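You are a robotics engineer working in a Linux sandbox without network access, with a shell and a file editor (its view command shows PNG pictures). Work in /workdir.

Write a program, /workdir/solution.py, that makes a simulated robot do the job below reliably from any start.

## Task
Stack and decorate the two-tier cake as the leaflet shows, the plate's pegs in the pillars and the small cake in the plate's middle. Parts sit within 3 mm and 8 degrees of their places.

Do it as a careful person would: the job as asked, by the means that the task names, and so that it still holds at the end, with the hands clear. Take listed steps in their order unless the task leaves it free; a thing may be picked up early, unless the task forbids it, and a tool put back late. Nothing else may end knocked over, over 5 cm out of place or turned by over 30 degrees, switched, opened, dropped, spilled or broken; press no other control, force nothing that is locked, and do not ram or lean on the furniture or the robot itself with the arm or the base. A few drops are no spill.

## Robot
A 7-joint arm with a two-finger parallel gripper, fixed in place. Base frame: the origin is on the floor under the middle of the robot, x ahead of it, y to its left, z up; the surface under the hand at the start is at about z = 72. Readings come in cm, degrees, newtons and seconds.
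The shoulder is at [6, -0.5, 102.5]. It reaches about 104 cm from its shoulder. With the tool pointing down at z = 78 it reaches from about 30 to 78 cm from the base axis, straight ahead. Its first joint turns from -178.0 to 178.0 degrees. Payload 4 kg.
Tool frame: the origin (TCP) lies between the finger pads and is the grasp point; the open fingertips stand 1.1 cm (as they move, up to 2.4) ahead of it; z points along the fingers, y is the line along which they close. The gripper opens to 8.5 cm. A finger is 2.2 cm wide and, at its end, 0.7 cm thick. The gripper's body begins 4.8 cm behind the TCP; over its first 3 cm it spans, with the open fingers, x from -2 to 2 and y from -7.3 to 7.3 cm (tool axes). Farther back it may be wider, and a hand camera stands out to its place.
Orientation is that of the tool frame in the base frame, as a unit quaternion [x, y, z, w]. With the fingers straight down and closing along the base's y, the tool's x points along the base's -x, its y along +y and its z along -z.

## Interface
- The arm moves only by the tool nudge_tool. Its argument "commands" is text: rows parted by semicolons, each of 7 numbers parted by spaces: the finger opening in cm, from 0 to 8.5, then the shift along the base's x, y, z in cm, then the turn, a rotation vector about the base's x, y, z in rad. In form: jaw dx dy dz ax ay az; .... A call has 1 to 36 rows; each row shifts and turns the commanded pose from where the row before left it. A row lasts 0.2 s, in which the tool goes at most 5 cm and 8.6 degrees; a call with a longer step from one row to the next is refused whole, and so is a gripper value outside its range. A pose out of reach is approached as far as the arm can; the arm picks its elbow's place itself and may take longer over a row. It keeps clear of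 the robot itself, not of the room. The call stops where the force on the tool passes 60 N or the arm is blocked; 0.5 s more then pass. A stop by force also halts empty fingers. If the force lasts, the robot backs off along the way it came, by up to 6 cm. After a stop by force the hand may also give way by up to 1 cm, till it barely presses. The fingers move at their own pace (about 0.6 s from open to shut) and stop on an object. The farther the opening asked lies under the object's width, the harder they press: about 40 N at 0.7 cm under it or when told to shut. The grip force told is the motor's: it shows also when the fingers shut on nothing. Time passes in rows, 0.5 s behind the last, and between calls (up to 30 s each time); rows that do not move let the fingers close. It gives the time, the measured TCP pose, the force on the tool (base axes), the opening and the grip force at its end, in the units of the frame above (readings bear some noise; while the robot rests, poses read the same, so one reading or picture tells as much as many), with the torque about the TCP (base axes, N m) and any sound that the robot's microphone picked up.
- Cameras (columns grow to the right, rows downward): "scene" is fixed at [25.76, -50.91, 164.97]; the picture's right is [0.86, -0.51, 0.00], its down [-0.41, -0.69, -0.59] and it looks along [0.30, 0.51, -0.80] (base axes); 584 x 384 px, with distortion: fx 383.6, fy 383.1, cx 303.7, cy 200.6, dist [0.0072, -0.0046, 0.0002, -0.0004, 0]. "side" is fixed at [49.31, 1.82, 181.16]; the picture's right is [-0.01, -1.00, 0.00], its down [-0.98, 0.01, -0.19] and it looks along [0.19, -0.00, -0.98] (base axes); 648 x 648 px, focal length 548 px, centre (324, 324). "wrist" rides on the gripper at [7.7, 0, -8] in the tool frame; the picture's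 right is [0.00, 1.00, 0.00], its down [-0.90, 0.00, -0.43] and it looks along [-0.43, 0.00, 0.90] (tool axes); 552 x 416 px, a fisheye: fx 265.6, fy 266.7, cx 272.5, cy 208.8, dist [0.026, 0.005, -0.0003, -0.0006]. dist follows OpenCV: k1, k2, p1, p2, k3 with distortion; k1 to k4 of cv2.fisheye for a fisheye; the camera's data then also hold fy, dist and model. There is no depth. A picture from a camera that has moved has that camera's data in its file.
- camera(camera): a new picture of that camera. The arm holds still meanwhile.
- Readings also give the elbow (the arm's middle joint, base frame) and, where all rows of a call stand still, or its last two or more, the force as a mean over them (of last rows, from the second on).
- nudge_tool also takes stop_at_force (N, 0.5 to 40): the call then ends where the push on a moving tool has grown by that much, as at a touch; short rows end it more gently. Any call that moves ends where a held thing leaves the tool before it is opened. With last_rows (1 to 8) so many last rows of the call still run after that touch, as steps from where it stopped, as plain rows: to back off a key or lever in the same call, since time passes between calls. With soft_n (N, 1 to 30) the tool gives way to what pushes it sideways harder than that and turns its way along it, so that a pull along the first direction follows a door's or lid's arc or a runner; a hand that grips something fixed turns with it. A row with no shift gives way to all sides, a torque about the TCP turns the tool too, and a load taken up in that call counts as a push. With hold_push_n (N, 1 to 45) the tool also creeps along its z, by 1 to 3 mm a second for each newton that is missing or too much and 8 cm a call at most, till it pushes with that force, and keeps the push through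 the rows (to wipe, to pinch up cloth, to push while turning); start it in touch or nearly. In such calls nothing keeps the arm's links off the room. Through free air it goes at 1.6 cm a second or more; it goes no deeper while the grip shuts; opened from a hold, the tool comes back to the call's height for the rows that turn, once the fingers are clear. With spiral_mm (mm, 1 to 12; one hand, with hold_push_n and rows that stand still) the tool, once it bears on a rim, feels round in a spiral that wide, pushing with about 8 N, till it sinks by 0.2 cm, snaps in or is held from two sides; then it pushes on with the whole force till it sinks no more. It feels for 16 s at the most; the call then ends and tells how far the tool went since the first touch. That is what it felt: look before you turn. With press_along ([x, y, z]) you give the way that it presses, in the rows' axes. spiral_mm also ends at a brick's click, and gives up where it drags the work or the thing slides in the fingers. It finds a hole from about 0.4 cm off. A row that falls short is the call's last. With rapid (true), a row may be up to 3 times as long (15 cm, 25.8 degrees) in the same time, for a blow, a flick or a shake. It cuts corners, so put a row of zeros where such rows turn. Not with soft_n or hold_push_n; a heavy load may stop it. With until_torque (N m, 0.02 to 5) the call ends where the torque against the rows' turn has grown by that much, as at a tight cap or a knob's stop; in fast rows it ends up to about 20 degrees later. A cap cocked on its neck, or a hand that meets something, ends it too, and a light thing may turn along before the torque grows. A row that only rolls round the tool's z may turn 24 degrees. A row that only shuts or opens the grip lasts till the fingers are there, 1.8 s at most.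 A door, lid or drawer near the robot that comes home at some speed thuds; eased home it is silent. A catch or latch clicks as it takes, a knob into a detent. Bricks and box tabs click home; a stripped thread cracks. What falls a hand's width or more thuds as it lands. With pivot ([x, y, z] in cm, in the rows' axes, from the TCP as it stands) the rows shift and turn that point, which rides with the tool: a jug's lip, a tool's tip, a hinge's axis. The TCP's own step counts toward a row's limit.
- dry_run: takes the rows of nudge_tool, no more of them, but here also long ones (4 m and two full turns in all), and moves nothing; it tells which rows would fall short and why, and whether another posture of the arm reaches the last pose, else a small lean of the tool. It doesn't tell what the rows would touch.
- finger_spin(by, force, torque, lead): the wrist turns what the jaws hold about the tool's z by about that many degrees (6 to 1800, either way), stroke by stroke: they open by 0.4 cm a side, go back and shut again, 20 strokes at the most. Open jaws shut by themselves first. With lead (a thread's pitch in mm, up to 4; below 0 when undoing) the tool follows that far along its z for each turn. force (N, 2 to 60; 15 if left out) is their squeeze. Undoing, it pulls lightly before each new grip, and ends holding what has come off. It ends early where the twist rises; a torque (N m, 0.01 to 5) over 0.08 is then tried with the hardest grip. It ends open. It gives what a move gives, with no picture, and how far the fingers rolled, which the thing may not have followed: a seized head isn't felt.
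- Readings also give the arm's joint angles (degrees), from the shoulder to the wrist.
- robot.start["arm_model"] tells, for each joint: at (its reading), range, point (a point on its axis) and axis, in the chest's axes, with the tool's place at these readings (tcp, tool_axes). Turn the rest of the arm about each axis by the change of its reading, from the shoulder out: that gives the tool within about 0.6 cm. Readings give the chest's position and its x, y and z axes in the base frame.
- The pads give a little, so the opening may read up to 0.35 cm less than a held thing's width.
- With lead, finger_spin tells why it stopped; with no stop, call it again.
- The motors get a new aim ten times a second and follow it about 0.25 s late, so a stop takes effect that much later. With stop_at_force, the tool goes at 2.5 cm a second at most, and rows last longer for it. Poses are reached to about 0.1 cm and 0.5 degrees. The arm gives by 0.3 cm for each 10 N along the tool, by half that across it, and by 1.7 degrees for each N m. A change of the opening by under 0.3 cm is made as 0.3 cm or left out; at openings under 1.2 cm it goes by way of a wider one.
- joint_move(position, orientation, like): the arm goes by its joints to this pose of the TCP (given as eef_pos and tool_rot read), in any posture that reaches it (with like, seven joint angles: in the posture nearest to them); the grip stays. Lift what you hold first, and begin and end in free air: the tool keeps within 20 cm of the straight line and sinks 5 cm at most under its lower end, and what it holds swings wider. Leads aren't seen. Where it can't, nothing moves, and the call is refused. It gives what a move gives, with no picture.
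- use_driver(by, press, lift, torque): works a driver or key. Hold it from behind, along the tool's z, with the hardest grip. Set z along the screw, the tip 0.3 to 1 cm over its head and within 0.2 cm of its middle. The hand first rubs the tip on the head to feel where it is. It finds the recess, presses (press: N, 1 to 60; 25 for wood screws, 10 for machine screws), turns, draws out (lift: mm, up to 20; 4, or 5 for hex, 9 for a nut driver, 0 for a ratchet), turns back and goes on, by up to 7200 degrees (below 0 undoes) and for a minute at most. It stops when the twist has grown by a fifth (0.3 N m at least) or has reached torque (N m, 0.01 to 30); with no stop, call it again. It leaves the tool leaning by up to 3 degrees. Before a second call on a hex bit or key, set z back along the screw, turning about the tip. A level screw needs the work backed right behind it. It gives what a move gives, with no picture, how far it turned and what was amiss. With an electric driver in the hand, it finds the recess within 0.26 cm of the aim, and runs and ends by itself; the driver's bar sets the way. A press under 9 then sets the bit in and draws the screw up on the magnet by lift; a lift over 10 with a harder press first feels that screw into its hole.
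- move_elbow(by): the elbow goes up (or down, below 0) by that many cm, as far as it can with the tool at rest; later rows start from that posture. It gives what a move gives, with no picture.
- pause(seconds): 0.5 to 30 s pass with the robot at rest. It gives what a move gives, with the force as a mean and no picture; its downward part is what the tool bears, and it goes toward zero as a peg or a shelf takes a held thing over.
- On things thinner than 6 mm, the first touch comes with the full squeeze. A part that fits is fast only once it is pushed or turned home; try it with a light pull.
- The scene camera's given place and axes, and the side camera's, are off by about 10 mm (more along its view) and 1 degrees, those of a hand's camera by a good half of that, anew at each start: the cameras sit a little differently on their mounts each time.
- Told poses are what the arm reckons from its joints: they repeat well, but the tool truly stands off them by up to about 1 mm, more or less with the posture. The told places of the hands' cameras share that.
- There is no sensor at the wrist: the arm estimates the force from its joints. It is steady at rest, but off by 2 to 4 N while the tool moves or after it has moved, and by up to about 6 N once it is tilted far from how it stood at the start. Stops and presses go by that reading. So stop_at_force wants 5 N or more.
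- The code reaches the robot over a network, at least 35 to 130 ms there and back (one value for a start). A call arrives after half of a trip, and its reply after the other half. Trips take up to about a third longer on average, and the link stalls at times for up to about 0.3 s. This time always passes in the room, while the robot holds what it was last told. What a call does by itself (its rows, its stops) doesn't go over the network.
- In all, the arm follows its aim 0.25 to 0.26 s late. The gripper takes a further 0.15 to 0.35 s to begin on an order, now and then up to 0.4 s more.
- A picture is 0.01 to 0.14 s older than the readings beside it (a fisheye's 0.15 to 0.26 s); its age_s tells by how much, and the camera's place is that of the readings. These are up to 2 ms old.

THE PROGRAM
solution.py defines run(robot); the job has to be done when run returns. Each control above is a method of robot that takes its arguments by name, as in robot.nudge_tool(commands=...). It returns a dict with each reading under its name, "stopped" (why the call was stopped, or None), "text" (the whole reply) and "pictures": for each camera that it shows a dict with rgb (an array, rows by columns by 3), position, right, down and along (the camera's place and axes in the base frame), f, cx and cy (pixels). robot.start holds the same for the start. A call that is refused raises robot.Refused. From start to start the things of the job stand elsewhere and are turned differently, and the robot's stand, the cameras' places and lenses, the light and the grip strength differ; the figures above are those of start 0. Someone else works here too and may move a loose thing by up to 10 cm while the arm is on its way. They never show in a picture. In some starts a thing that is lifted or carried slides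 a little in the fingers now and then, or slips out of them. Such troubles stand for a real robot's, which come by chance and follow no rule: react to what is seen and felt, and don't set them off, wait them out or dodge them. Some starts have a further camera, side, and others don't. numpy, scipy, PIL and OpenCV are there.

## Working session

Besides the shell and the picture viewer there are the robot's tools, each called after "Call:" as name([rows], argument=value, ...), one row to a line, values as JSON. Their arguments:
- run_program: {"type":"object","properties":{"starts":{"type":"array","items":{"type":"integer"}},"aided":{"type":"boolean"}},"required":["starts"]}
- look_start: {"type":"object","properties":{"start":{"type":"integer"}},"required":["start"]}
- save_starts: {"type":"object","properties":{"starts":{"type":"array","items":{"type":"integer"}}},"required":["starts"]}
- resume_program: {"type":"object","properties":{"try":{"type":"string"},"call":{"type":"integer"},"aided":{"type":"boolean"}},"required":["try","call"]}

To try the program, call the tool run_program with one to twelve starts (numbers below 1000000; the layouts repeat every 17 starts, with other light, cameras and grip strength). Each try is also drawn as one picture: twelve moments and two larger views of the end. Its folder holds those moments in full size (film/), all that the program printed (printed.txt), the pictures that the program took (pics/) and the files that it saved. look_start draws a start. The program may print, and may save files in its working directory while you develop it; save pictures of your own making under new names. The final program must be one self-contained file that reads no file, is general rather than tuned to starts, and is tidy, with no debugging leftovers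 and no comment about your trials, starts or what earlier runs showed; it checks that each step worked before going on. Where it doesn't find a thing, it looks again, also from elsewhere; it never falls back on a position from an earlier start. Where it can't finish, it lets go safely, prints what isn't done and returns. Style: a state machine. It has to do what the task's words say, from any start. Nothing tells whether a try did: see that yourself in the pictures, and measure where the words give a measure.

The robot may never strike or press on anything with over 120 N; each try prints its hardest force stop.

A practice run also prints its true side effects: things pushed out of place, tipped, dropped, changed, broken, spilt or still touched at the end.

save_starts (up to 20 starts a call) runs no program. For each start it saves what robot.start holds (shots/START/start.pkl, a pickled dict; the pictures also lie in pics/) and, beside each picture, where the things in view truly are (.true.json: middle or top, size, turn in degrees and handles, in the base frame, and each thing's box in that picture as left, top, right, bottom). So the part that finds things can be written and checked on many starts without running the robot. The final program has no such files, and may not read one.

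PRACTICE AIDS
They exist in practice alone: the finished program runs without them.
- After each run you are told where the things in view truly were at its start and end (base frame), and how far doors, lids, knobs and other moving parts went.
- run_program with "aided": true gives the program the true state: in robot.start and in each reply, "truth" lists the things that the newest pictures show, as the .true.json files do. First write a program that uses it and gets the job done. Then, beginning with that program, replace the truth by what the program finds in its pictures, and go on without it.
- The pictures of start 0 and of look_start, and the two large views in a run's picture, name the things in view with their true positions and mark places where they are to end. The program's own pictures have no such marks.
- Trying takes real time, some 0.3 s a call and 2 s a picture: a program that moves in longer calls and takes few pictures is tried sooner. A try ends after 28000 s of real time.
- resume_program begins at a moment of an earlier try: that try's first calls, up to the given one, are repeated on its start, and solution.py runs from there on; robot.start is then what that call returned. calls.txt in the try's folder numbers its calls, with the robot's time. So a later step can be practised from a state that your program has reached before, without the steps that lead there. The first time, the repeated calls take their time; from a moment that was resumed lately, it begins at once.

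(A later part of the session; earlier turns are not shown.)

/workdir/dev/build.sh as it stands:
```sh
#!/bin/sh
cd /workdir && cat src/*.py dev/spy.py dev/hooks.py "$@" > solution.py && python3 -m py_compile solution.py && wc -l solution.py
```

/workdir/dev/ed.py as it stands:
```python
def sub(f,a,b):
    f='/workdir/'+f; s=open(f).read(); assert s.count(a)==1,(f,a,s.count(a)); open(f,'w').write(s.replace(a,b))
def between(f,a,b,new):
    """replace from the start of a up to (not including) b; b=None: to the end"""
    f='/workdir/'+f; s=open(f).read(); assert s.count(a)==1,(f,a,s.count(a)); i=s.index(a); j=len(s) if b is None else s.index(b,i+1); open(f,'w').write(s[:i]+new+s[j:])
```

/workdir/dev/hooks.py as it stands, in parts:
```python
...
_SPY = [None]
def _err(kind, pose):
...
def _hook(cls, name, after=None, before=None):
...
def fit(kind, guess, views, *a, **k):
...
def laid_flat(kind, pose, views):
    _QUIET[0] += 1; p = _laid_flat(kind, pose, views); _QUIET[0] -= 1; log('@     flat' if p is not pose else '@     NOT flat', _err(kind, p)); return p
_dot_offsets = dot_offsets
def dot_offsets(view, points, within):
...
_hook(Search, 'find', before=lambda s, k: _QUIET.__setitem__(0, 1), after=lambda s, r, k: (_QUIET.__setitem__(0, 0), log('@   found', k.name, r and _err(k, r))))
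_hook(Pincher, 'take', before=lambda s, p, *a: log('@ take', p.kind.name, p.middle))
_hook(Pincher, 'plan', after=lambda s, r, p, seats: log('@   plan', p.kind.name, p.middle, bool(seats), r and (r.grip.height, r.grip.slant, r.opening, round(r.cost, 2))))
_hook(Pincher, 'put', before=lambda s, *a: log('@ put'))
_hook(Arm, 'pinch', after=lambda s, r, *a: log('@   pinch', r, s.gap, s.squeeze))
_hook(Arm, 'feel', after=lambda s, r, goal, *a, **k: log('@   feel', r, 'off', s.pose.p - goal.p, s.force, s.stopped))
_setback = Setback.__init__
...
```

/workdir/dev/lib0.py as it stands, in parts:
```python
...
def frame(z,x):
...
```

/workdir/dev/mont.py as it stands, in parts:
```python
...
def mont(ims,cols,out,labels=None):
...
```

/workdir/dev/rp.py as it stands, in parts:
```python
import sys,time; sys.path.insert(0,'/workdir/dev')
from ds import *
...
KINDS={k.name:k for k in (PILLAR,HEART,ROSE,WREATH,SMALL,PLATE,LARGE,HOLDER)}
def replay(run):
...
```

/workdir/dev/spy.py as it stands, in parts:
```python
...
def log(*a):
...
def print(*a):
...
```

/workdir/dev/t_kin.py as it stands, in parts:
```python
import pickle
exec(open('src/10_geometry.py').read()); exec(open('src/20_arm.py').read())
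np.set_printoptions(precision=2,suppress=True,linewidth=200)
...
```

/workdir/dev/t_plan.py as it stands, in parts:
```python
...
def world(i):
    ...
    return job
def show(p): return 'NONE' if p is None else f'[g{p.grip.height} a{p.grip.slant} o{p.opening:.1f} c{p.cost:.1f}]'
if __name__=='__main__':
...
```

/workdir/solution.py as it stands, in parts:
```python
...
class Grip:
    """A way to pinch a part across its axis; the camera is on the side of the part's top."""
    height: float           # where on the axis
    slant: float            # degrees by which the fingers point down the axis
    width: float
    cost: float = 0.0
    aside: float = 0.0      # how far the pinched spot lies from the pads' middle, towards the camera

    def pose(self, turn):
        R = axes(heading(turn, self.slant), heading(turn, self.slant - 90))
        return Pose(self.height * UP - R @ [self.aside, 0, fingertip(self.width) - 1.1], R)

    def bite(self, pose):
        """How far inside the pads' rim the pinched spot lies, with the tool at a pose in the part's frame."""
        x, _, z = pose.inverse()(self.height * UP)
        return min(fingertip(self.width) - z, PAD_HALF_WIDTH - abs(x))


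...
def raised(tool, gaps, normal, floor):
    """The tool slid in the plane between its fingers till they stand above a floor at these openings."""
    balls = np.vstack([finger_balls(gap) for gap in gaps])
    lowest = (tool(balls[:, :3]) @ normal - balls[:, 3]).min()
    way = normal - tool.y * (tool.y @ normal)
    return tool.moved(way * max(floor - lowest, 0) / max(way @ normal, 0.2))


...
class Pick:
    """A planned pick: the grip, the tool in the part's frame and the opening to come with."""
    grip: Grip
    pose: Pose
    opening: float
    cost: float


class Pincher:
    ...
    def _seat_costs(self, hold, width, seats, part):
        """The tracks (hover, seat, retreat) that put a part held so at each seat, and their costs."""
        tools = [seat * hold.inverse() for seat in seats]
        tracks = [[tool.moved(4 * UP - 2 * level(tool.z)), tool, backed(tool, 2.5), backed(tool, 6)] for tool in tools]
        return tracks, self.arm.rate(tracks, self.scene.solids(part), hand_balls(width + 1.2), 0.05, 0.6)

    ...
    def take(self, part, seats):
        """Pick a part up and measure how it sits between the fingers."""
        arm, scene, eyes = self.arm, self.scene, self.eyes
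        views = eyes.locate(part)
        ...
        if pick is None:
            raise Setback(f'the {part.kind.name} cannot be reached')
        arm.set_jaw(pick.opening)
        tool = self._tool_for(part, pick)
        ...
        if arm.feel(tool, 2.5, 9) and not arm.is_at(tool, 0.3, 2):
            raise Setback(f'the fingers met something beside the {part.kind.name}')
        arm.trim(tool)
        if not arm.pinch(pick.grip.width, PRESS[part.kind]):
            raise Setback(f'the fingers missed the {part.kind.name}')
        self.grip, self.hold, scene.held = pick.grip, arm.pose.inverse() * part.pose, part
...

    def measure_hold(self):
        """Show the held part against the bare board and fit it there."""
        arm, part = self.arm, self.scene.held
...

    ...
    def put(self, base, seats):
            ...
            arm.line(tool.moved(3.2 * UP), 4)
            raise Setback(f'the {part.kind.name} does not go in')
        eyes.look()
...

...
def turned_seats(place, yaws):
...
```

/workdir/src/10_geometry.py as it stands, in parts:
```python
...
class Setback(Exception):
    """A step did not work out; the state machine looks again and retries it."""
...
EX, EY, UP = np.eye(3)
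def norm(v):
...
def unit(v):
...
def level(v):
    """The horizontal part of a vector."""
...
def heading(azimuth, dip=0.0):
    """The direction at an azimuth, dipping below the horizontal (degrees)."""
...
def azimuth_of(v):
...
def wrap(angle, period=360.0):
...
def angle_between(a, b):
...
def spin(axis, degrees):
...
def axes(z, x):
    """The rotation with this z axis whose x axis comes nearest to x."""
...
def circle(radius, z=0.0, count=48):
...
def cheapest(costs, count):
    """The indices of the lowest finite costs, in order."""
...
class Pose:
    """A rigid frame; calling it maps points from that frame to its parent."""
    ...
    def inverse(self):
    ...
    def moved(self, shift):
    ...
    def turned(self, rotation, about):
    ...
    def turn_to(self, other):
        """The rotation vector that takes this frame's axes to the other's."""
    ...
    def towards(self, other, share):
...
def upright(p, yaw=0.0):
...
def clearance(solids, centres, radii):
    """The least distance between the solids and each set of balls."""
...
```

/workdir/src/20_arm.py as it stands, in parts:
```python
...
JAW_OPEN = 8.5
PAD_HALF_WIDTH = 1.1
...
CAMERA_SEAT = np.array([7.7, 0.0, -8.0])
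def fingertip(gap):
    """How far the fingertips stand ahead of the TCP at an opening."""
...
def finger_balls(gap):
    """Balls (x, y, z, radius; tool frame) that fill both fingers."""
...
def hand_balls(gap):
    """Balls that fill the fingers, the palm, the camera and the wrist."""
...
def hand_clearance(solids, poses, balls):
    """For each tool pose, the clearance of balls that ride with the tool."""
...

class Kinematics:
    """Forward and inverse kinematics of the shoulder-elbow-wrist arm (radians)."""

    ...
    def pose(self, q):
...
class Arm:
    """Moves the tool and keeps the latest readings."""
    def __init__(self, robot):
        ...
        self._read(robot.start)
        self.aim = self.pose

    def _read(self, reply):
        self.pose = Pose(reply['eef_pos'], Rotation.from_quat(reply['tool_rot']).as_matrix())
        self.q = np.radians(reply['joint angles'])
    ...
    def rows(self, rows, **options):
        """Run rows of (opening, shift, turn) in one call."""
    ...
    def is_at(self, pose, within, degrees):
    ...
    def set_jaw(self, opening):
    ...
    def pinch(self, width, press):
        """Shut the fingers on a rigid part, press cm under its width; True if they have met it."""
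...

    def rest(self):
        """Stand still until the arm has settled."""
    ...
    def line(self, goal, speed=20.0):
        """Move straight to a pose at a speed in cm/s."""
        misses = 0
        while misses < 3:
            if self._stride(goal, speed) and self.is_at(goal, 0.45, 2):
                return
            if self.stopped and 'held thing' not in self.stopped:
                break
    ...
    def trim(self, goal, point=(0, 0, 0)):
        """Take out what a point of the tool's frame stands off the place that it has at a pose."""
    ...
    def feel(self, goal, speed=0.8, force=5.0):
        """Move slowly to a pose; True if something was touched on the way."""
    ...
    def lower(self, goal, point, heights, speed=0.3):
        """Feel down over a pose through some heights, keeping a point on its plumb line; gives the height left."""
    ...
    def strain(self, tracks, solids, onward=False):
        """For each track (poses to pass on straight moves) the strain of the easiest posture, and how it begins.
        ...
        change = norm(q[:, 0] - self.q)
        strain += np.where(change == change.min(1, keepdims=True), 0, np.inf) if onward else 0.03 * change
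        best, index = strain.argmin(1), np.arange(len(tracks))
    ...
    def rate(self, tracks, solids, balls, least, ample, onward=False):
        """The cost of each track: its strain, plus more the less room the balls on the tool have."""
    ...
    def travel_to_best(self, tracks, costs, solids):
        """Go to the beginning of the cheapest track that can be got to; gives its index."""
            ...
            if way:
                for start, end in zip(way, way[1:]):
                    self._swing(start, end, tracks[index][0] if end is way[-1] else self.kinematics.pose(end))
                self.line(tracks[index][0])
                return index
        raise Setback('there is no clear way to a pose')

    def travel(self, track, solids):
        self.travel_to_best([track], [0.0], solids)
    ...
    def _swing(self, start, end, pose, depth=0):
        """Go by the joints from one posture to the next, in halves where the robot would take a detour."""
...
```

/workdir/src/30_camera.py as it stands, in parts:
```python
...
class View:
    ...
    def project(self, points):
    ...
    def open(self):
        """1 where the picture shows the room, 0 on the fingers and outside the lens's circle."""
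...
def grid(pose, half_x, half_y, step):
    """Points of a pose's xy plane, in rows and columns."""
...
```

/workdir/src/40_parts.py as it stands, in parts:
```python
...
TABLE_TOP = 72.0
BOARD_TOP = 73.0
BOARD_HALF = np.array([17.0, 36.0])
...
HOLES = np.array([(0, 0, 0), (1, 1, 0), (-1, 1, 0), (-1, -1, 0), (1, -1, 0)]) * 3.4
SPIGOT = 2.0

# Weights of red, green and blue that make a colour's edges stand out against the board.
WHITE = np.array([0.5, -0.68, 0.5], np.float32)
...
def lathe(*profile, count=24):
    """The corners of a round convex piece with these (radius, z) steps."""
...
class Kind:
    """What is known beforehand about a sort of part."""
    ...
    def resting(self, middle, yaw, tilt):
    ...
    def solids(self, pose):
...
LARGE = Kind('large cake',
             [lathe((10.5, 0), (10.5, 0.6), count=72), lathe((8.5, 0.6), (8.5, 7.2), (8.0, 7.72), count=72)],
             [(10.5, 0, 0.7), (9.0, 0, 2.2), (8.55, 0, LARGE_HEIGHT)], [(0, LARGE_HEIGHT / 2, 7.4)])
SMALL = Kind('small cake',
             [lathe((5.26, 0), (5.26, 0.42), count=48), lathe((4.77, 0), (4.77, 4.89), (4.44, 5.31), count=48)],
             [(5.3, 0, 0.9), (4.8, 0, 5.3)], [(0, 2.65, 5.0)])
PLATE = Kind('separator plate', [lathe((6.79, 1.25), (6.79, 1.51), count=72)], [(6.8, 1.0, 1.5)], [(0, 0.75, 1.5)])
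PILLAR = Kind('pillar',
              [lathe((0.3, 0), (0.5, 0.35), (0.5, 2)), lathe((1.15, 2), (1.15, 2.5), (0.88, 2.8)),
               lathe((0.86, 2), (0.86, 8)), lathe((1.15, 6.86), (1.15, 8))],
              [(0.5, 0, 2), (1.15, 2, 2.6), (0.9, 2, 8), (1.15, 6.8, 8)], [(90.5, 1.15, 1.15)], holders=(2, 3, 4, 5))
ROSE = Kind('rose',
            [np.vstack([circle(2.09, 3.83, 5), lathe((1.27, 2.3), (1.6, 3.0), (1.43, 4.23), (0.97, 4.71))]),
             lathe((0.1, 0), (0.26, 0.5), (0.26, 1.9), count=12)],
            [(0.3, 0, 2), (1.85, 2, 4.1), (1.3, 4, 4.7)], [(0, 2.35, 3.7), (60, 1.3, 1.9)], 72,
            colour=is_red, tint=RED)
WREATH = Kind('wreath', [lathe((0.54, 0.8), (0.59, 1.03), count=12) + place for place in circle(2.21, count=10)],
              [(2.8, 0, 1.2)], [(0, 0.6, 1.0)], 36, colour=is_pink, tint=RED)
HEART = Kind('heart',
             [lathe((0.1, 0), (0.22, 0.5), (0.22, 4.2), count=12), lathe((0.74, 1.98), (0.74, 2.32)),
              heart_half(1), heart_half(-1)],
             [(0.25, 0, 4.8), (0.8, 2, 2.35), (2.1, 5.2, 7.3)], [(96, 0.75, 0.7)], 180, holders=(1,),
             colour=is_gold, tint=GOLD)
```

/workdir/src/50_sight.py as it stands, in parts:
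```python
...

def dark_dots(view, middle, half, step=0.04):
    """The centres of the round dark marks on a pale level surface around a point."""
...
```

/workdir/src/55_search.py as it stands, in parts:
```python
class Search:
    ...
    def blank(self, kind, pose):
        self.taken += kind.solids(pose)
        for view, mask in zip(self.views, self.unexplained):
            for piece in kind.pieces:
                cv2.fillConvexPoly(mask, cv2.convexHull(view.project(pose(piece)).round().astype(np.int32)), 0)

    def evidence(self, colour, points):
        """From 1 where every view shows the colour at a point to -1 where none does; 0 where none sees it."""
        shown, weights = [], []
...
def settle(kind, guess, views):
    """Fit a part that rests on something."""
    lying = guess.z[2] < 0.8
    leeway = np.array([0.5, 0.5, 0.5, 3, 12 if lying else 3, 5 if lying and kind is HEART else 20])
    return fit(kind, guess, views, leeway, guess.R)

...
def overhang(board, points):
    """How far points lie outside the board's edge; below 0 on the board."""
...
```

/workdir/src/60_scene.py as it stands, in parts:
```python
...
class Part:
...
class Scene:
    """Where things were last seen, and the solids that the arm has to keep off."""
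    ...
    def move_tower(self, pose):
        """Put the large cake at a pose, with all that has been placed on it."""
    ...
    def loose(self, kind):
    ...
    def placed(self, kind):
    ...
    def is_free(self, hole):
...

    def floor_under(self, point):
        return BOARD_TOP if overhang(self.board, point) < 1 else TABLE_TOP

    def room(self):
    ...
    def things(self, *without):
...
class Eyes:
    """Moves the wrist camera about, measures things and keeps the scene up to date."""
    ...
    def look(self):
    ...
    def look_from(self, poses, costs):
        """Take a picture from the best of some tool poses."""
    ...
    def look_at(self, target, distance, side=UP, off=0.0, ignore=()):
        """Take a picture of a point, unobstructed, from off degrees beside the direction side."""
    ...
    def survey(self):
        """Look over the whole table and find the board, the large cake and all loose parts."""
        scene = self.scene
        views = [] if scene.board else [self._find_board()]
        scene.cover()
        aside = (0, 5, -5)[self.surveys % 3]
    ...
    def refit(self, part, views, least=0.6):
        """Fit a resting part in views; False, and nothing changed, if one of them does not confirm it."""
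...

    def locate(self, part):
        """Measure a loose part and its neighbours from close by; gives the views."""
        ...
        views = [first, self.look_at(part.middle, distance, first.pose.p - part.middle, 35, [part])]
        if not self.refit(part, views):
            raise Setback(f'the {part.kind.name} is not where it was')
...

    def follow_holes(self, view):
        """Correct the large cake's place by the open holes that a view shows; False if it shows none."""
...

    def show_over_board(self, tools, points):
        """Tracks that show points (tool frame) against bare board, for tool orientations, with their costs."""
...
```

```bash
cd /workdir && python3 - <<'EOF'
import sys; sys.path.insert(0,'dev')
import cv2; from mont import mont
fs=['006','012','027','040']
mont([cv2.imread(f'runs/016_start14/pics/{f}_wrist.png')[...,::-1].copy() for f in fs],2,'/workdir/v/m.png',fs)
EOF
```

```text
(no output)
```

View /workdir/v/m.png

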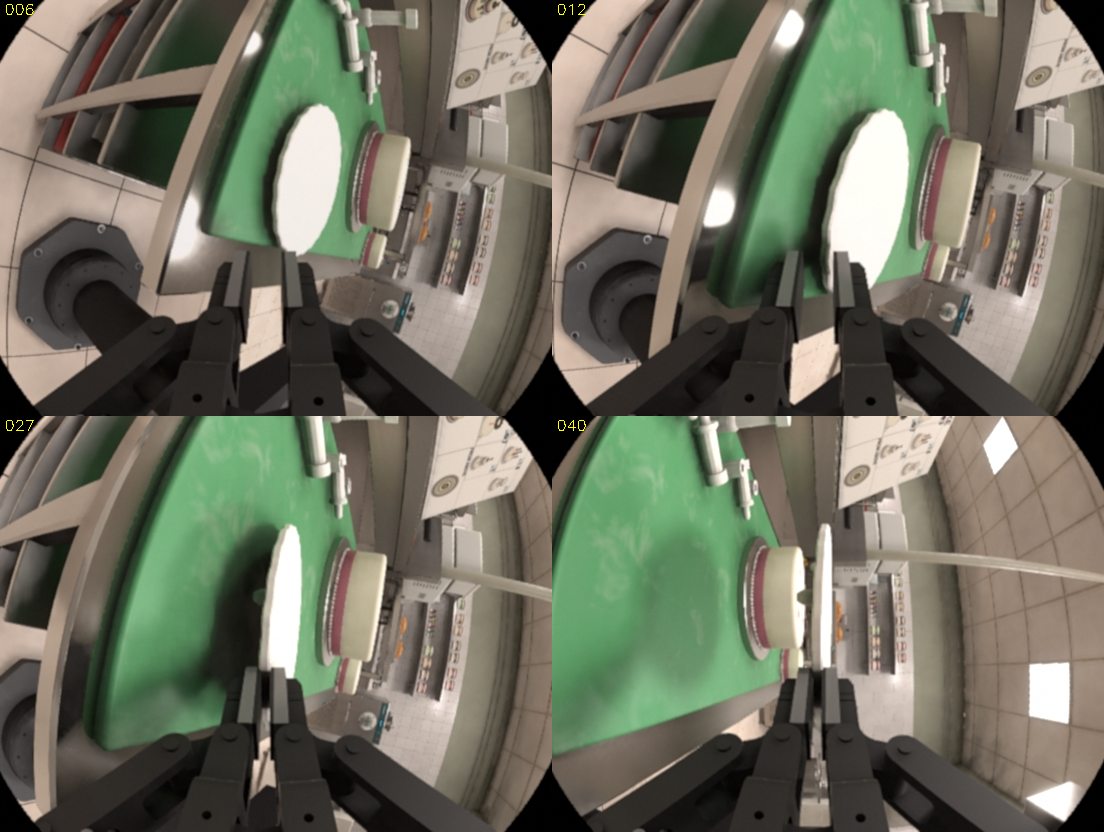

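```bash
cd /workdir && python3 - <<'EOF'
import sys; sys.path.insert(0,'/workdir/dev')
from ed import *
sub('src/50_sight.py','''def dark_dots(''','''def silhouette(view, kind, pose):
    mask = np.zeros(view.open.shape, np.uint8)
    for piece in kind.pieces:
        cv2.fillConvexPoly(mask, cv2.convexHull(view.project(pose(piece)).round().astype(np.int32)), 1)
    return mask


def drift(kind, hold, before, after, reach=14):
    """By how many pixels a held part has shifted between two views; infinite if it is not found again."""
    mask = cv2.dilate(silhouette(before, kind, before.tool * hold), np.ones((5, 5), np.uint8)) * before.open
    left, top, width, height = cv2.boundingRect(mask.astype(np.uint8))
    window = np.s_[top:top + height, left:left + width]
    old, new = (np.sqrt(norm(np.concatenate([cv2.Sobel(view.rgb, -1, *way) for way in ((1, 0), (0, 1))], -1)))
                for view in (before, after))
    around = np.pad(new, reach)[top:top + height + 2 * reach, left:left + width + 2 * reach]
    score = np.nan_to_num(cv2.matchTemplate(around, old[window], cv2.TM_CCOEFF_NORMED, mask=mask[window]))
    best = np.unravel_index(score.argmax(), score.shape)
    drift.score = score[best]
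    return norm(np.subtract(best, reach)) if score[best] > 0.4 else np.inf


def dark_dots(''')
between('src/55_search.py','''        for view, mask in zip(self.views, self.unexplained):
            for piece''','''
    def evidence''','''        for view, mask in zip(self.views, self.unexplained):
            mask *= 1 - silhouette(view, kind, pose)
''')
EOF
cat > dev/t_drift.py <<'EOF'
import sys; sys.path.insert(0,'/workdir/dev')
from rp import *
V,N=replay('028_start4')
for n in N:
    if n[0]=='fit' and len(n[2])==1 and n[2][0] in (16,24,32,40,48):
        k=n[2][0]; kind=KINDS[n[1]]; hold=V[k].tool.inverse()*Pose(*n[4])
        print(n[1],k,[(round(float(drift(kind,hold,V[k],V[j])),1),round(float(drift.score),2)) for j in range(k+1,k+5)], [(round(float(drift(kind,hold,V[k],V[j])),1),round(float(drift.score),2)) for j in (25,33,41,49)])
EOF
python3 dev/t_drift.py
```

```text
rose 16 [(0.0, 0.87), (0.0, 0.85), (0.0, 0.77), (inf, 0.12)] [(inf, 0.19), (inf, 0.21), (inf, 0.12), (inf, 0.16)]
pillar 24 [(0.0, 0.63), (0.0, 0.62), (1.0, 0.5), (inf, 0.23)] [(0.0, 0.63), (inf, 0.14), (inf, 0.24), (inf, 0.15)]
pillar 32 [(0.0, 0.72), (0.0, 0.76), (2.0, 0.58), (inf, 0.15)] [(inf, 0.17), (0.0, 0.72), (inf, 0.21), (inf, 0.16)]
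pillar 40 [(0.0, 0.73), (0.0, 0.72), (1.0, 0.54), (inf, 0.18)] [(inf, 0.19), (inf, 0.13), (0.0, 0.73), (inf, 0.12)]
pillar 48 [(0.0, 0.59), (0.0, 0.61), (2.0, 0.51), (inf, 0.14)] [(inf, 0.19), (inf, 0.1), (inf, 0.12), (0.0, 0.59)]
```

```bash
cd /workdir && for r in 018_start4 019_start14 020_start14; do echo "== $r"; sed -n '/^def run/,$p' runs/$r/solution.py | tail -n +3 | cut -c1-210 | head -34; grep '@' runs/$r/log.txt | cut -c1-130 | tail -9; done 2>/dev/null | head -125
```

```text
== 018_start4
    c=np.array(tr(a,N,'side')[0][0])
    az=-20 if c[1]>-28 else 0
    h=dirv(az,0); el=26; e=np.radians(el)
    def E():
        t=tr(a,N,'wrist'); return (np.array(t[0][0])-a.p)@h-tipz(a.rep['finger_gap'])*np.cos(e)-1.1*np.sin(e),t[0]
    def shut(j):
        n=max(1,int((a.jaw-j)/0.31)); fs=[]
        for x in np.linspace(a.jaw,j,n+1)[1:]: a.send([[x,0,0,0,0,0,0]]); fs.append(a.rep['gripper_force'])
        a.jaw=j; return fs
    def aim(d): return 2*np.sqrt(4.78**2-min(max(d,0),2.3)**2)*0.83
    st={}
    def stroke(pat,sg):
        d0,t0=st['e']; fs=shut(min(aim(d0),7.7)); g=a.rep['finger_gap']
        a.jaw=8.5; rep=a.send([[8.5,*(sg*max(x,0.02)*h),0,0,0] for x in pat]); d2,t2=st['e']=E()
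        log('@',sg,pat,'edge %.2f -> %.2f gain %.2f travel %.2f gap %.2f'%(d0,d2,sg*(d0-d2),sg*(np.array(t2[0])-t0[0])@h,g),fs,t2,rep['stopped'])
        return d2
    D=frame(dirv(az,el),h+[0,0,1.]); fw=1.1*np.cos(e)+1.1*np.sin(e)
    jmove(a,k,[*c[:2],100],frame([0,0,-1],h))
    p0=np.array([c[0],c[1],76.4])-(2.0+fw)*h
    a.go(p0-2*h+[0,0,6],D); a.go(p0-2*h,D); a.go(p0,D,step=0.3)
    for pat in ([1.5,1.5],[0,1.5,1.5],[0,0,1.5,1.5],[2.5],[0,2.5],[0,0,2.5]):
        d=E()[0]
        if d>2.1: a.go(a.p+(d-2.0)*h,D,step=0.3)
        st['e']=E()
        for n in range(4):
            d=stroke(pat if n<2 else [0,1.5,1.5],1)
            if d<-0.3: break
        if d>0.3: break
        off=(np.array(st['e'][1][0])-c)@h
        tgt=a.p-off*h
        for _ in range(2): a.go([*tgt[:2],76.4],D,step=0.5)
        st['e']=E(); d=st['e'][0]; log('@ home',st['e'])
        for n in range(5):
            if d>1.9: break
@ -1 [1.5, 1.5] edge -2.03 -> -1.99 gain 0.04 travel 0.00 gap 7.85 [2.4, 3.3] ([46.9, -20.8, 74.0], 43.0, 0) None
@ 1 [0, 0, 2.5] edge -1.99 -> -2.54 gain 0.55 travel 1.65 gap 7.79 [2.1, 3.0] ([48.4, -21.5, 74.0], 37.0, 1) None
@ home (np.float64(-3.054984206717614), ([52.4, -23.4, 74.0], 31.0, 0))
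@ -1 [0, 0, 2.5] edge -3.05 -> -2.68 gain 0.38 travel 1.78 gap 8.05 [2.7, 4.4] ([50.8, -22.6, 74.0], 34.0, 0) None
@ -1 [0, 0, 2.5] edge -2.68 -> -2.41 gain 0.27 travel 2.41 gap 7.92 [2.0, 3.3] ([48.6, -21.6, 74.0], 37.0, 0) None
@ -1 [0, 0, 2.5] edge -2.41 -> -2.06 gain 0.35 travel 1.72 gap 7.92 [2.8, 3.8] ([47.1, -20.7, 74.0], 40.0, 1) None
@ -1 [1.5, 1.5] edge -2.06 -> -2.15 gain -0.09 travel 0.35 gap 7.79 [2.5, 3.3] ([46.8, -20.5, 74.0], 39.0, 1) None
@ -1 [1.5, 1.5] edge -2.15 -> -2.12 gain 0.03 travel -0.09 gap 7.89 [3.3, 4.1] ([46.9, -20.5, 74.0], 39.0, 1) None
@ w 10.28 l 11.30
== 019_start14
    c=np.array(tr(a,N,'side')[0][0])
    az=70 if c[0]<42 else 10
    h=dirv(az,0); Z=76.6
    def E():
        t=tr(a,N,'wrist'); return (np.array(t[0][0])-a.p)@h-1.1,t[0]
    def shut(j):
        n=max(1,int((a.jaw-j)/0.31)); fs=[]
        for x in np.linspace(a.jaw,j,n+1)[1:]: a.send([[x,0,0,0,0,0,0]]); fs.append(a.rep['gripper_force'])
        a.jaw=j; return fs
    def aim(d): return 2*np.sqrt(4.78**2-min(max(d,0),2.3)**2)*0.83
    st={'n':0}
    def stroke(pat,sg):
        d0,t0=st['e']; fs=shut(min(aim(d0),7.7)); g=a.rep['finger_gap']; j=a.jaw
        st['n']+=1
        if st['n']<4: a.shot('shut')
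        a.jaw=8.5; rep=a.send([[8.5 if o else j,*(sg*max(x,0.02)*h),0,0,0] for o,x in pat]); d2,t2=st['e']=E()
        if a.rep['finger_gap']<8.4: grip(a,8.5,1)
        log('@',sg,pat,'edge %.2f -> %.2f gain %.2f travel %.2f gap %.2f'%(d0,d2,sg*(d0-d2),sg*(np.array(t2[0])-t0[0])@h,g),fs,t2,rep['stopped'])
        return d2
    D=frame([0,0,-1],h)
    jmove(a,k,[*c[:2],100],D)
    p0=np.array([c[0],c[1],Z])-3.1*h
    a.go(p0-2*h+[0,0,6],D); a.go(p0-2*h,D); a.go(p0,D,step=0.3); a.shot('fork')
    for pat in ([(0,1.0),(1,2.0)],[(1,3.0)],[(0,2.0),(1,0)],[(0,1.5),(1,1.0)],[(1,1.5)]):
        d=E()[0]
        if d>2.1: a.go(a.p+(d-2.0)*h,D,step=0.3)
        st['e']=E()
        for n in range(4):
            d=stroke(pat if n<2 else [(0,1.0),(1,2.0)],1)
            if d<-0.4: break
        if d>0.3: break
        log('@ hold',shut(8.0)); a.go(a.p+[0,0,2],D,step=0.5); a.go([*a.p[:2],Z+2],D,step=0.5); log('@ lifted',E(),a.rep['finger_gap'],a.rep['gripper_force'])
        off=(np.array(st['e'][1][0])-c)@h-2
        tgt=a.p-off*h
@ 1 [(0, 1.0), (1, 2.0)] edge 2.19 -> 2.51 gain -0.32 travel 3.29 gap 7.11 [2.7, 5.0, 5.2, 6.3] ([41.7, -33.7, 75.6], -151.0, 0) N
@ 1 [(0, 1.0), (1, 2.0)] edge 2.51 -> 3.19 gain -0.68 travel 3.70 gap 7.00 [0.0, 12.3, 0.5, 4.9] ([42.9, -30.2, 75.6], -155.0, 0) 
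@ 1 [(0, 1.0), (1, 2.0)] edge 3.19 -> 2.09 gain 1.11 travel 1.84 gap 6.97 [0.1, 0.1, 0.1, 0.4] ([43.6, -28.5, 75.6], -153.0, 0) No
@ 1 [(0, 1.0), (1, 2.0)] edge 2.09 -> 2.32 gain -0.23 travel 3.20 gap 7.24 [2.4, 5.3, 5.2, 6.7] ([44.7, -25.5, 75.6], -152.0, 0) N
== 020_start14
    rep=robot.camera(camera='side'); c=np.array(truth(rep,N)[0]['centre']); B=np.array(truth(rep,'green prep board')[0]['centre'])
    Hd=B+[-0.6,-14.5,0]; Hd[2]=c[2]
    h=unit(Hd-c); Z=76.6
    def E():
        t=tr(a,N,'wrist'); return round((np.array(t[0][0])-a.p)@h-1.1,2),t[0],a.rep['finger_gap'],a.rep['gripper_force'],a.rep['contact_force']
    D=frame([0,0,-1],h)
    jmove(a,k,[*c[:2],100],D)
    p0=np.array([c[0],c[1],Z])-3.1*h
    a.go(p0-2*h+[0,0,6],D); a.go(p0-2*h,D); a.go(p0,D,step=0.3)
    p1=np.array([Hd[0],Hd[1],Z])-(6.5+3.1)*h
    a.go(p1-0.5*h,D,step=1); log('@',E()); a.shot('near')
    for d in (0,0.5,1,1.5,2,2.5,3):
        a.go(p1+d*h,D,step=0.25); e=E(); log('@',d,e)
        if e[0]<-0.6: break
    a.shot('in')
    a.go(a.p-0.5*h,D,step=0.25); log('@ back',E())
    p=a.p.copy()
    for j in (8.2,7.9): grip(a,j,1)
    log('@ hold',E())
    for _ in range(2): a.go(p+[0,0,3],D,step=0.5)
    log('@ lifted',E()); robot.pause(seconds=10); log('@',E())
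    a.go(p-5*h+[0,0,3],D,step=1); log('@ carried',E()); a.go(p-5*h,D,step=0.5); grip(a,8.5,1); log('@ set',E())
    for z in (0.5,1,1.5,2,2.5,3,4):
        a.go(p-5*h+[0,0,z],D,step=0.25); log('@ up',z,E())
    a.go(a.p+[0,0,8]); a.shot('end')
@ carried (np.float64(-0.75), ([45.7, -31.1, 78.5], -163.0, 1), 7.89, 2.5, [1.2, 1.3, -2.1])
@ set (np.float64(-0.78), ([45.7, -31.3, 75.6], -163.0, 0), 8.57, 0.5, [0.8, -1.9, 1.0])
@ up 0.5 (np.float64(-0.74), ([45.6, -31.1, 75.9], -163.0, 0), 8.57, 1.1, [-0.9, -0.4, -2.1])
@ up 1 (np.float64(-0.7), ([45.7, -31.1, 76.0], -163.0, 1), 8.57, 0.5, [-0.3, 0.1, -1.9])
@ up 1.5 (np.float64(-0.76), ([45.7, -31.1, 76.2], -163.0, 0), 8.57, 0.6, [-0.3, -0.3, -0.1])
@ up 2 (np.float64(-0.72), ([45.6, -31.1, 76.4], -163.0, 0), 8.57, 0.8, [0.3, -1.4, -2.6])
@ up 2.5 (np.float64(-0.75), ([45.7, -31.1, 76.6], -163.0, 1), 8.57, 0.6, [-2.4, 0.2, -2.3])
@ up 3 (np.float64(-0.72), ([45.7, -31.2, 76.8], -163.0, 0), 8.57, 1.0, [-1.2, -0.7, -2.1])
@ up 4 (np.float64(-0.79), ([45.7, -31.1, 77.3], -163.0, 0), 8.57, 0.8, [-2.1, -1.9, -3.0])
```

```bash
cd /workdir && python3 - <<'EOF'
import sys; sys.path.insert(0,'/workdir/dev')
from ed import *
# ---- sight
sub('src/50_sight.py',"    drift.score = score[best]\n","")
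sub('src/50_sight.py',"score[best] > 0.4 else","score[best] > 0.33 else")
sub('src/55_search.py',"""    leeway = np.array([0.5, 0.5, 0.5, 3, 12 if lying else 3, 5 if lying and kind is HEART else 20])
    return fit(kind, guess, views, leeway, guess.R)""","""    roll = 0.001 if not kind.period else 5 if lying and kind is HEART else 20
    return fit(kind, guess, views, np.array([0.5, 0.5, 0.5, 3, 12 if lying else 3, roll]), guess.R)""")
# ---- parts
sub('src/40_parts.py',"""PLATE = Kind('separator plate', [lathe((6.79, 1.25), (6.79, 1.51), count=72)], [(6.8, 1.0, 1.5)], [(0, 0.75, 1.5)])""",
"""PLATE = Kind('separator plate',
             [lathe((6.7, 1.0), (6.79, 1.25), (6.79, 1.51), count=72)]
             + [lathe((0.2, 0), (0.45, 0.5), (0.45, 1.0), count=12) + place for place in HOLES[1:]],
             [(6.8, 1.0, 1.5)], [(0, 0.75, 1.5)])""")
sub('src/40_parts.py',"SPIGOT = 2.0\n","SPIGOT = 2.0\nPEG = 1.0\n")
# ---- arm
sub('src/20_arm.py',"""        self.aim = self.pose

    def _read""","""        self.aim = self.pose
        self.way_out = None     # the pose in free air from which the work at hand began

    def _read""")
sub('src/20_arm.py',"""    def rest(self):""","""    def grips(self):
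        return self.squeeze > 4 and self.gap > 0.25

    def rest(self):""")
sub('src/20_arm.py',"np.where(change == change.min(1, keepdims=True), 0, np.inf) if onward","np.where(change < 2.2, 0, np.inf) if onward")
sub('src/20_arm.py',"""            if way:
                for start, end in zip(way, way[1:]):
                    self._swing(start, end, tracks[index][0] if end is way[-1] else self.kinematics.pose(end))
                self.line(tracks[index][0])
                return index
        raise Setback('there is no clear way to a pose')
""","""            if way:
                self.way_out = None
                for start, end in zip(way, way[1:]):
                    self._swing(start, end, tracks[index][0] if end is way[-1] else self.kinematics.pose(end))
                self.line(tracks[index][0])
                self.way_out = tracks[index][0]
                return index
        raise Setback('there is no clear way to a pose')

    def glide_to_best(self, tracks, costs, solids, speed=10.0):
        \"\"\"Like travel_to_best, but on straight moves that keep the tool's x axis level; None if there is no way.\"\"\"
        for index in cheapest(costs, 12):
            rises = np.repeat((0, 5, 11, 18), 2)
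            ways = [level_way(self.pose, tracks[index][0], rise, number % 2) for number, rise in enumerate(rises)]
            effort = self.rate(ways, solids, self.balls(), 1.2, 2.5, True) + rises / 10 + np.tile((0, 1), 4)
            effort += self.strain([way + tracks[index] for way in ways], solids, True)[0]
            for best in cheapest(effort, 1):
                self.way_out = None
                for pose in ways[best][1:]:
                    self.line(pose, speed)
                self.way_out = tracks[index][0]
                return index
        return None
""")
sub('src/20_arm.py',"""class Kinematics:""","""def level_way(start, goal, rise=0.0, long_way=False, count=11):
    \"\"\"Poses up from one pose, across and down to another, on which a level x axis stays level.\"\"\"
    turn = wrap(azimuth_of(goal.x) - azimuth_of(start.x))
    turn -= long_way * math.copysign(360, turn)
    first, last = (pose.moved((max(start.p[2], goal.p[2]) + rise - pose.p[2]) * UP) for pose in (start, goal))
    unturned = last.turned(spin(UP, -turn), last.p)
    across = [first.towards(unturned, share) for share in np.linspace(0, 1, count)]
    across = [pose.turned(spin(UP, share * turn), pose.p) for pose, share in zip(across, np.linspace(0, 1, count))]
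    return [start, start.towards(first, 0.5), *across, last.towards(goal, 0.5), goal]


class Kinematics:""")
sub('src/20_arm.py',"""        misses = 0
        while misses < 3:
""","""        misses = 0
        while misses < 3:
            if self.is_at(goal, 0.02, 0.1):
                return
""")
# ---- scene
sub('src/60_scene.py',"""    def floor_under(self, point):
        return BOARD_TOP if overhang(self.board, point) < 1 else TABLE_TOP
""","""    def base_of(self, kind):
        \"\"\"The placed part that a part of this kind goes on; for the plate, the cake under its pillars.\"\"\"
        return self.placed({SMALL: PLATE, WREATH: SMALL, HEART: SMALL}.get(kind, LARGE))[0]

    def seats(self, kind):
        \"\"\"The poses, all equally right, that the next part of a kind may end in.\"\"\"
        if kind is PILLAR:
            place = max((hole for hole in self.holes()[1:] if self.is_free(hole)), key=norm) - SPIGOT * UP
        elif kind is PLATE:
            place = np.mean([pillar.top for pillar in self.placed(PILLAR)], axis=0) - PEG * UP
        else:
            place = self.base_of(kind).top - (SPIGOT if kind in (ROSE, HEART) else 0) * UP
        yaws = range(0, 360, 90 if kind in (PLATE, HEART) else 15)
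        return [upright(place, azimuth_of(self.large.pose.x) + yaw) for yaw in yaws]

    def free_spots(self, count=8):
        \"\"\"The roomiest places on the board, away from the way that the small cake has to go.\"\"\"
        spots = grid(self.board, *(BOARD_HALF - 7), 3).reshape(-1, 3)
        room = np.minimum(clearance(self.things(), spots[:, None] + UP, 0.0), 9 - overhang(self.board, spots) / 10)
        for cake in self.loose(SMALL):
            room -= 5 * (norm(spots - cake.pose.p) < 24)
        return spots[cheapest(-room, count)]

    def floor_under(self, point):
        \"\"\"The height of the top that lies under a point.\"\"\"
        tops = [part.top[2] for part in self.parts if part.placed and part.kind in (LARGE, PLATE, SMALL)
                and part.top[2] < point[2] + 1 and norm(level(point - part.top)) < part.kind.drums[-1][0] + 1]
        return max(tops, default=BOARD_TOP if overhang(self.board, point) < 1 else TABLE_TOP)
""")
between('src/60_scene.py','    def locate(self','        if not self.refit(part, views):','''    def two_views(self, part, side=UP):
        """Two close pictures of a part, 35 degrees apart."""
        distance = 13 + 0.6 * part.kind.size
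        first = self.look_at(part.middle, distance, side, 10, [part])
        return [first, self.look_at(part.middle, distance, first.pose.p - part.middle, 35, [part])]

    def locate(self, part):
        """Measure a loose part and its neighbours from close by; gives the views."""
        views = self.two_views(part)
''')
sub('src/60_scene.py','''    def follow_holes(self''','''    def measure_placed(self, part):
        """The pose of a part that should stand in its place, or None if it is not seen there."""
        views = self.two_views(part)
        if part.kind in (PILLAR, SMALL):
            offsets = np.vstack([dot_offsets(view, part.top[None], 1.2) for view in views])
            return part.pose.moved(offsets.mean(0)) if norm(offsets[0] - offsets[1]) < 0.25 else None
        pose, shares = settle(part.kind, part.pose, views)
        return pose if shares.mean() > 0.45 else None

    def follow_holes(self''')
between('src/60_scene.py','    def show_over_board',None,'''    def show_over_board(self, tools, points, heights=(7, 12)):
        """Poses with these tool orientations that show points (tool frame) against bare board, and their costs."""
        scene = self.scene
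        spots = grid(scene.board, *(BOARD_HALF - 5), 4).reshape(-1, 3)
        sight = unit(points.mean(0) - CAMERA_SEAT)
        poses = [Pose(spot + tool.R @ (sight * height / (tool.R @ sight)[2] - points.mean(0)), tool.R)
                 for tool in tools for spot in spots for height in heights if (tool.R @ sight)[2] < -0.4]
        eyes = np.array([pose(CAMERA_SEAT) for pose in poses])[:, None]
        rays = np.array([pose(points) for pose in poses]) - eyes
        ground = eyes + rays * (BOARD_TOP - eyes[..., 2:]) / np.minimum(rays[..., 2:], -0.1)
        lines = ground[:, :, None] + np.linspace(0, 0.45, 6)[:, None] * (eyes - ground)[:, :, None]
        bare = np.minimum(clearance(scene.things(), lines, 0.0), -overhang(scene.board, ground))
        effort = [norm(pose.p - self.arm.pose.p) / 30 + norm(self.arm.pose.turn_to(pose)) for pose in poses]
        return poses, 4 * np.clip(1 - bare / 2, 0, 1).mean(1) + effort
''')
sub('src/60_scene.py','''        scene = self.scene
        holes = np.array([hole for hole in scene.holes() if scene.is_free(hole)])
''','''        scene = self.scene
        holes = np.array([hole for hole in scene.holes() if scene.is_free(hole)])
''')
EOF
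cat > src/65_handler.py <<'EOF'


# ---------------------------------------------------------------------- handling

class Handler:
    """What all ways of handling share. Each one can take, measure, put, park and let go of its parts."""

    def __init__(self, arm, scene, eyes):
        self.arm, self.scene, self.eyes = arm, scene, eyes
        self.hold = None        # the held part's pose in the tool's frame

    def easiest(self, parts):
        return parts[0]

    def blockers(self, part):
        """The loose parts that have to be moved aside before this one can be taken."""
        return []

    def holds(self):
        self.arm.rest()
        return self.arm.grips()

    def _holding(self, part, hold):
        self.scene.held, self.hold, self.arm.load = part, hold, part.kind.balls(hold)

    def forget(self):
        """Note that the hand is empty."""
        self.scene.held, self.hold, self.arm.load = None, None, np.zeros((0, 4))

    def _confirm_still_there(self, part, views):
        if not self.eyes.refit(part, views + [self.eyes.look()]):
            raise Setback(f'the {part.kind.name} has moved')

    def check(self, part):
        """See that a part which has just been put sits in its place."""
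        pose = self.eyes.measure_placed(part)
        if pose is None or norm(part.kind.middle(pose) - part.middle) > 0.5 or angle_between(pose.z, UP) > 9:
            part.pose, part.placed = pose or part.pose, False
            raise Setback(f'the {part.kind.name} does not sit in its place')
        part.pose = part.pose.moved(level(part.kind.middle(pose) - part.middle))
EOF
cat > src/70_pincher.py <<'EOF'


@dataclass
class Grip:
    """A way to pinch a part across its axis; the camera is on the side of the part's top."""
    height: float           # where on the axis
    slant: float            # degrees by which the fingers point down the axis
    width: float
    cost: float = 0.0
    aside: float = 0.0      # how far the pinched spot lies from the pads' middle, towards the camera

    def pose(self, turn):
        R = axes(heading(turn, self.slant), heading(turn, self.slant - 90))
        return Pose(self.height * UP - R @ [self.aside, 0, fingertip(self.width) - 1.1], R)

    def bite(self, pose):
        """How far inside the pads' rim the pinched spot lies, with the tool at a pose in the part's frame."""
        x, _, z = pose.inverse()(self.height * UP)
        return min(fingertip(self.width) - z, PAD_HALF_WIDTH - abs(x))


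GRIPS = {
    PILLAR: [Grip(4.8, 0, 1.76, 0.1), Grip(5.5, 0, 1.76, 0.1), Grip(4.1, 0, 1.76, 0.5), Grip(5.4, -7, 1.76, 0.4),
             Grip(4.8, 15, 1.76), Grip(4.6, 30, 1.76)] + [Grip(7.4, slant, 2.3, 1.2) for slant in (-10, 0, 30, 60, 90)],
    ROSE: [Grip(3.4, slant, 3.57, abs(slant - 100) / 50) for slant in (15, 30, 50, 70, 90, 100, 110)],
    WREATH: [Grip(0.8, slant, 5.6, (90 - slant) / 40, -(90 - slant) / 60) for slant in (90, 80, 70, 60)],
    HEART: [Grip(6.25, slant, 4.2, abs(slant) / 100, float(np.clip((slant + 6) / 30, -0.55, 0.55)))
            for slant in (-18, -6, 5, 15, 30, 50)] + [Grip(2.2, slant, 1.6, 1.5) for slant in (-25, -6, 15)],
}
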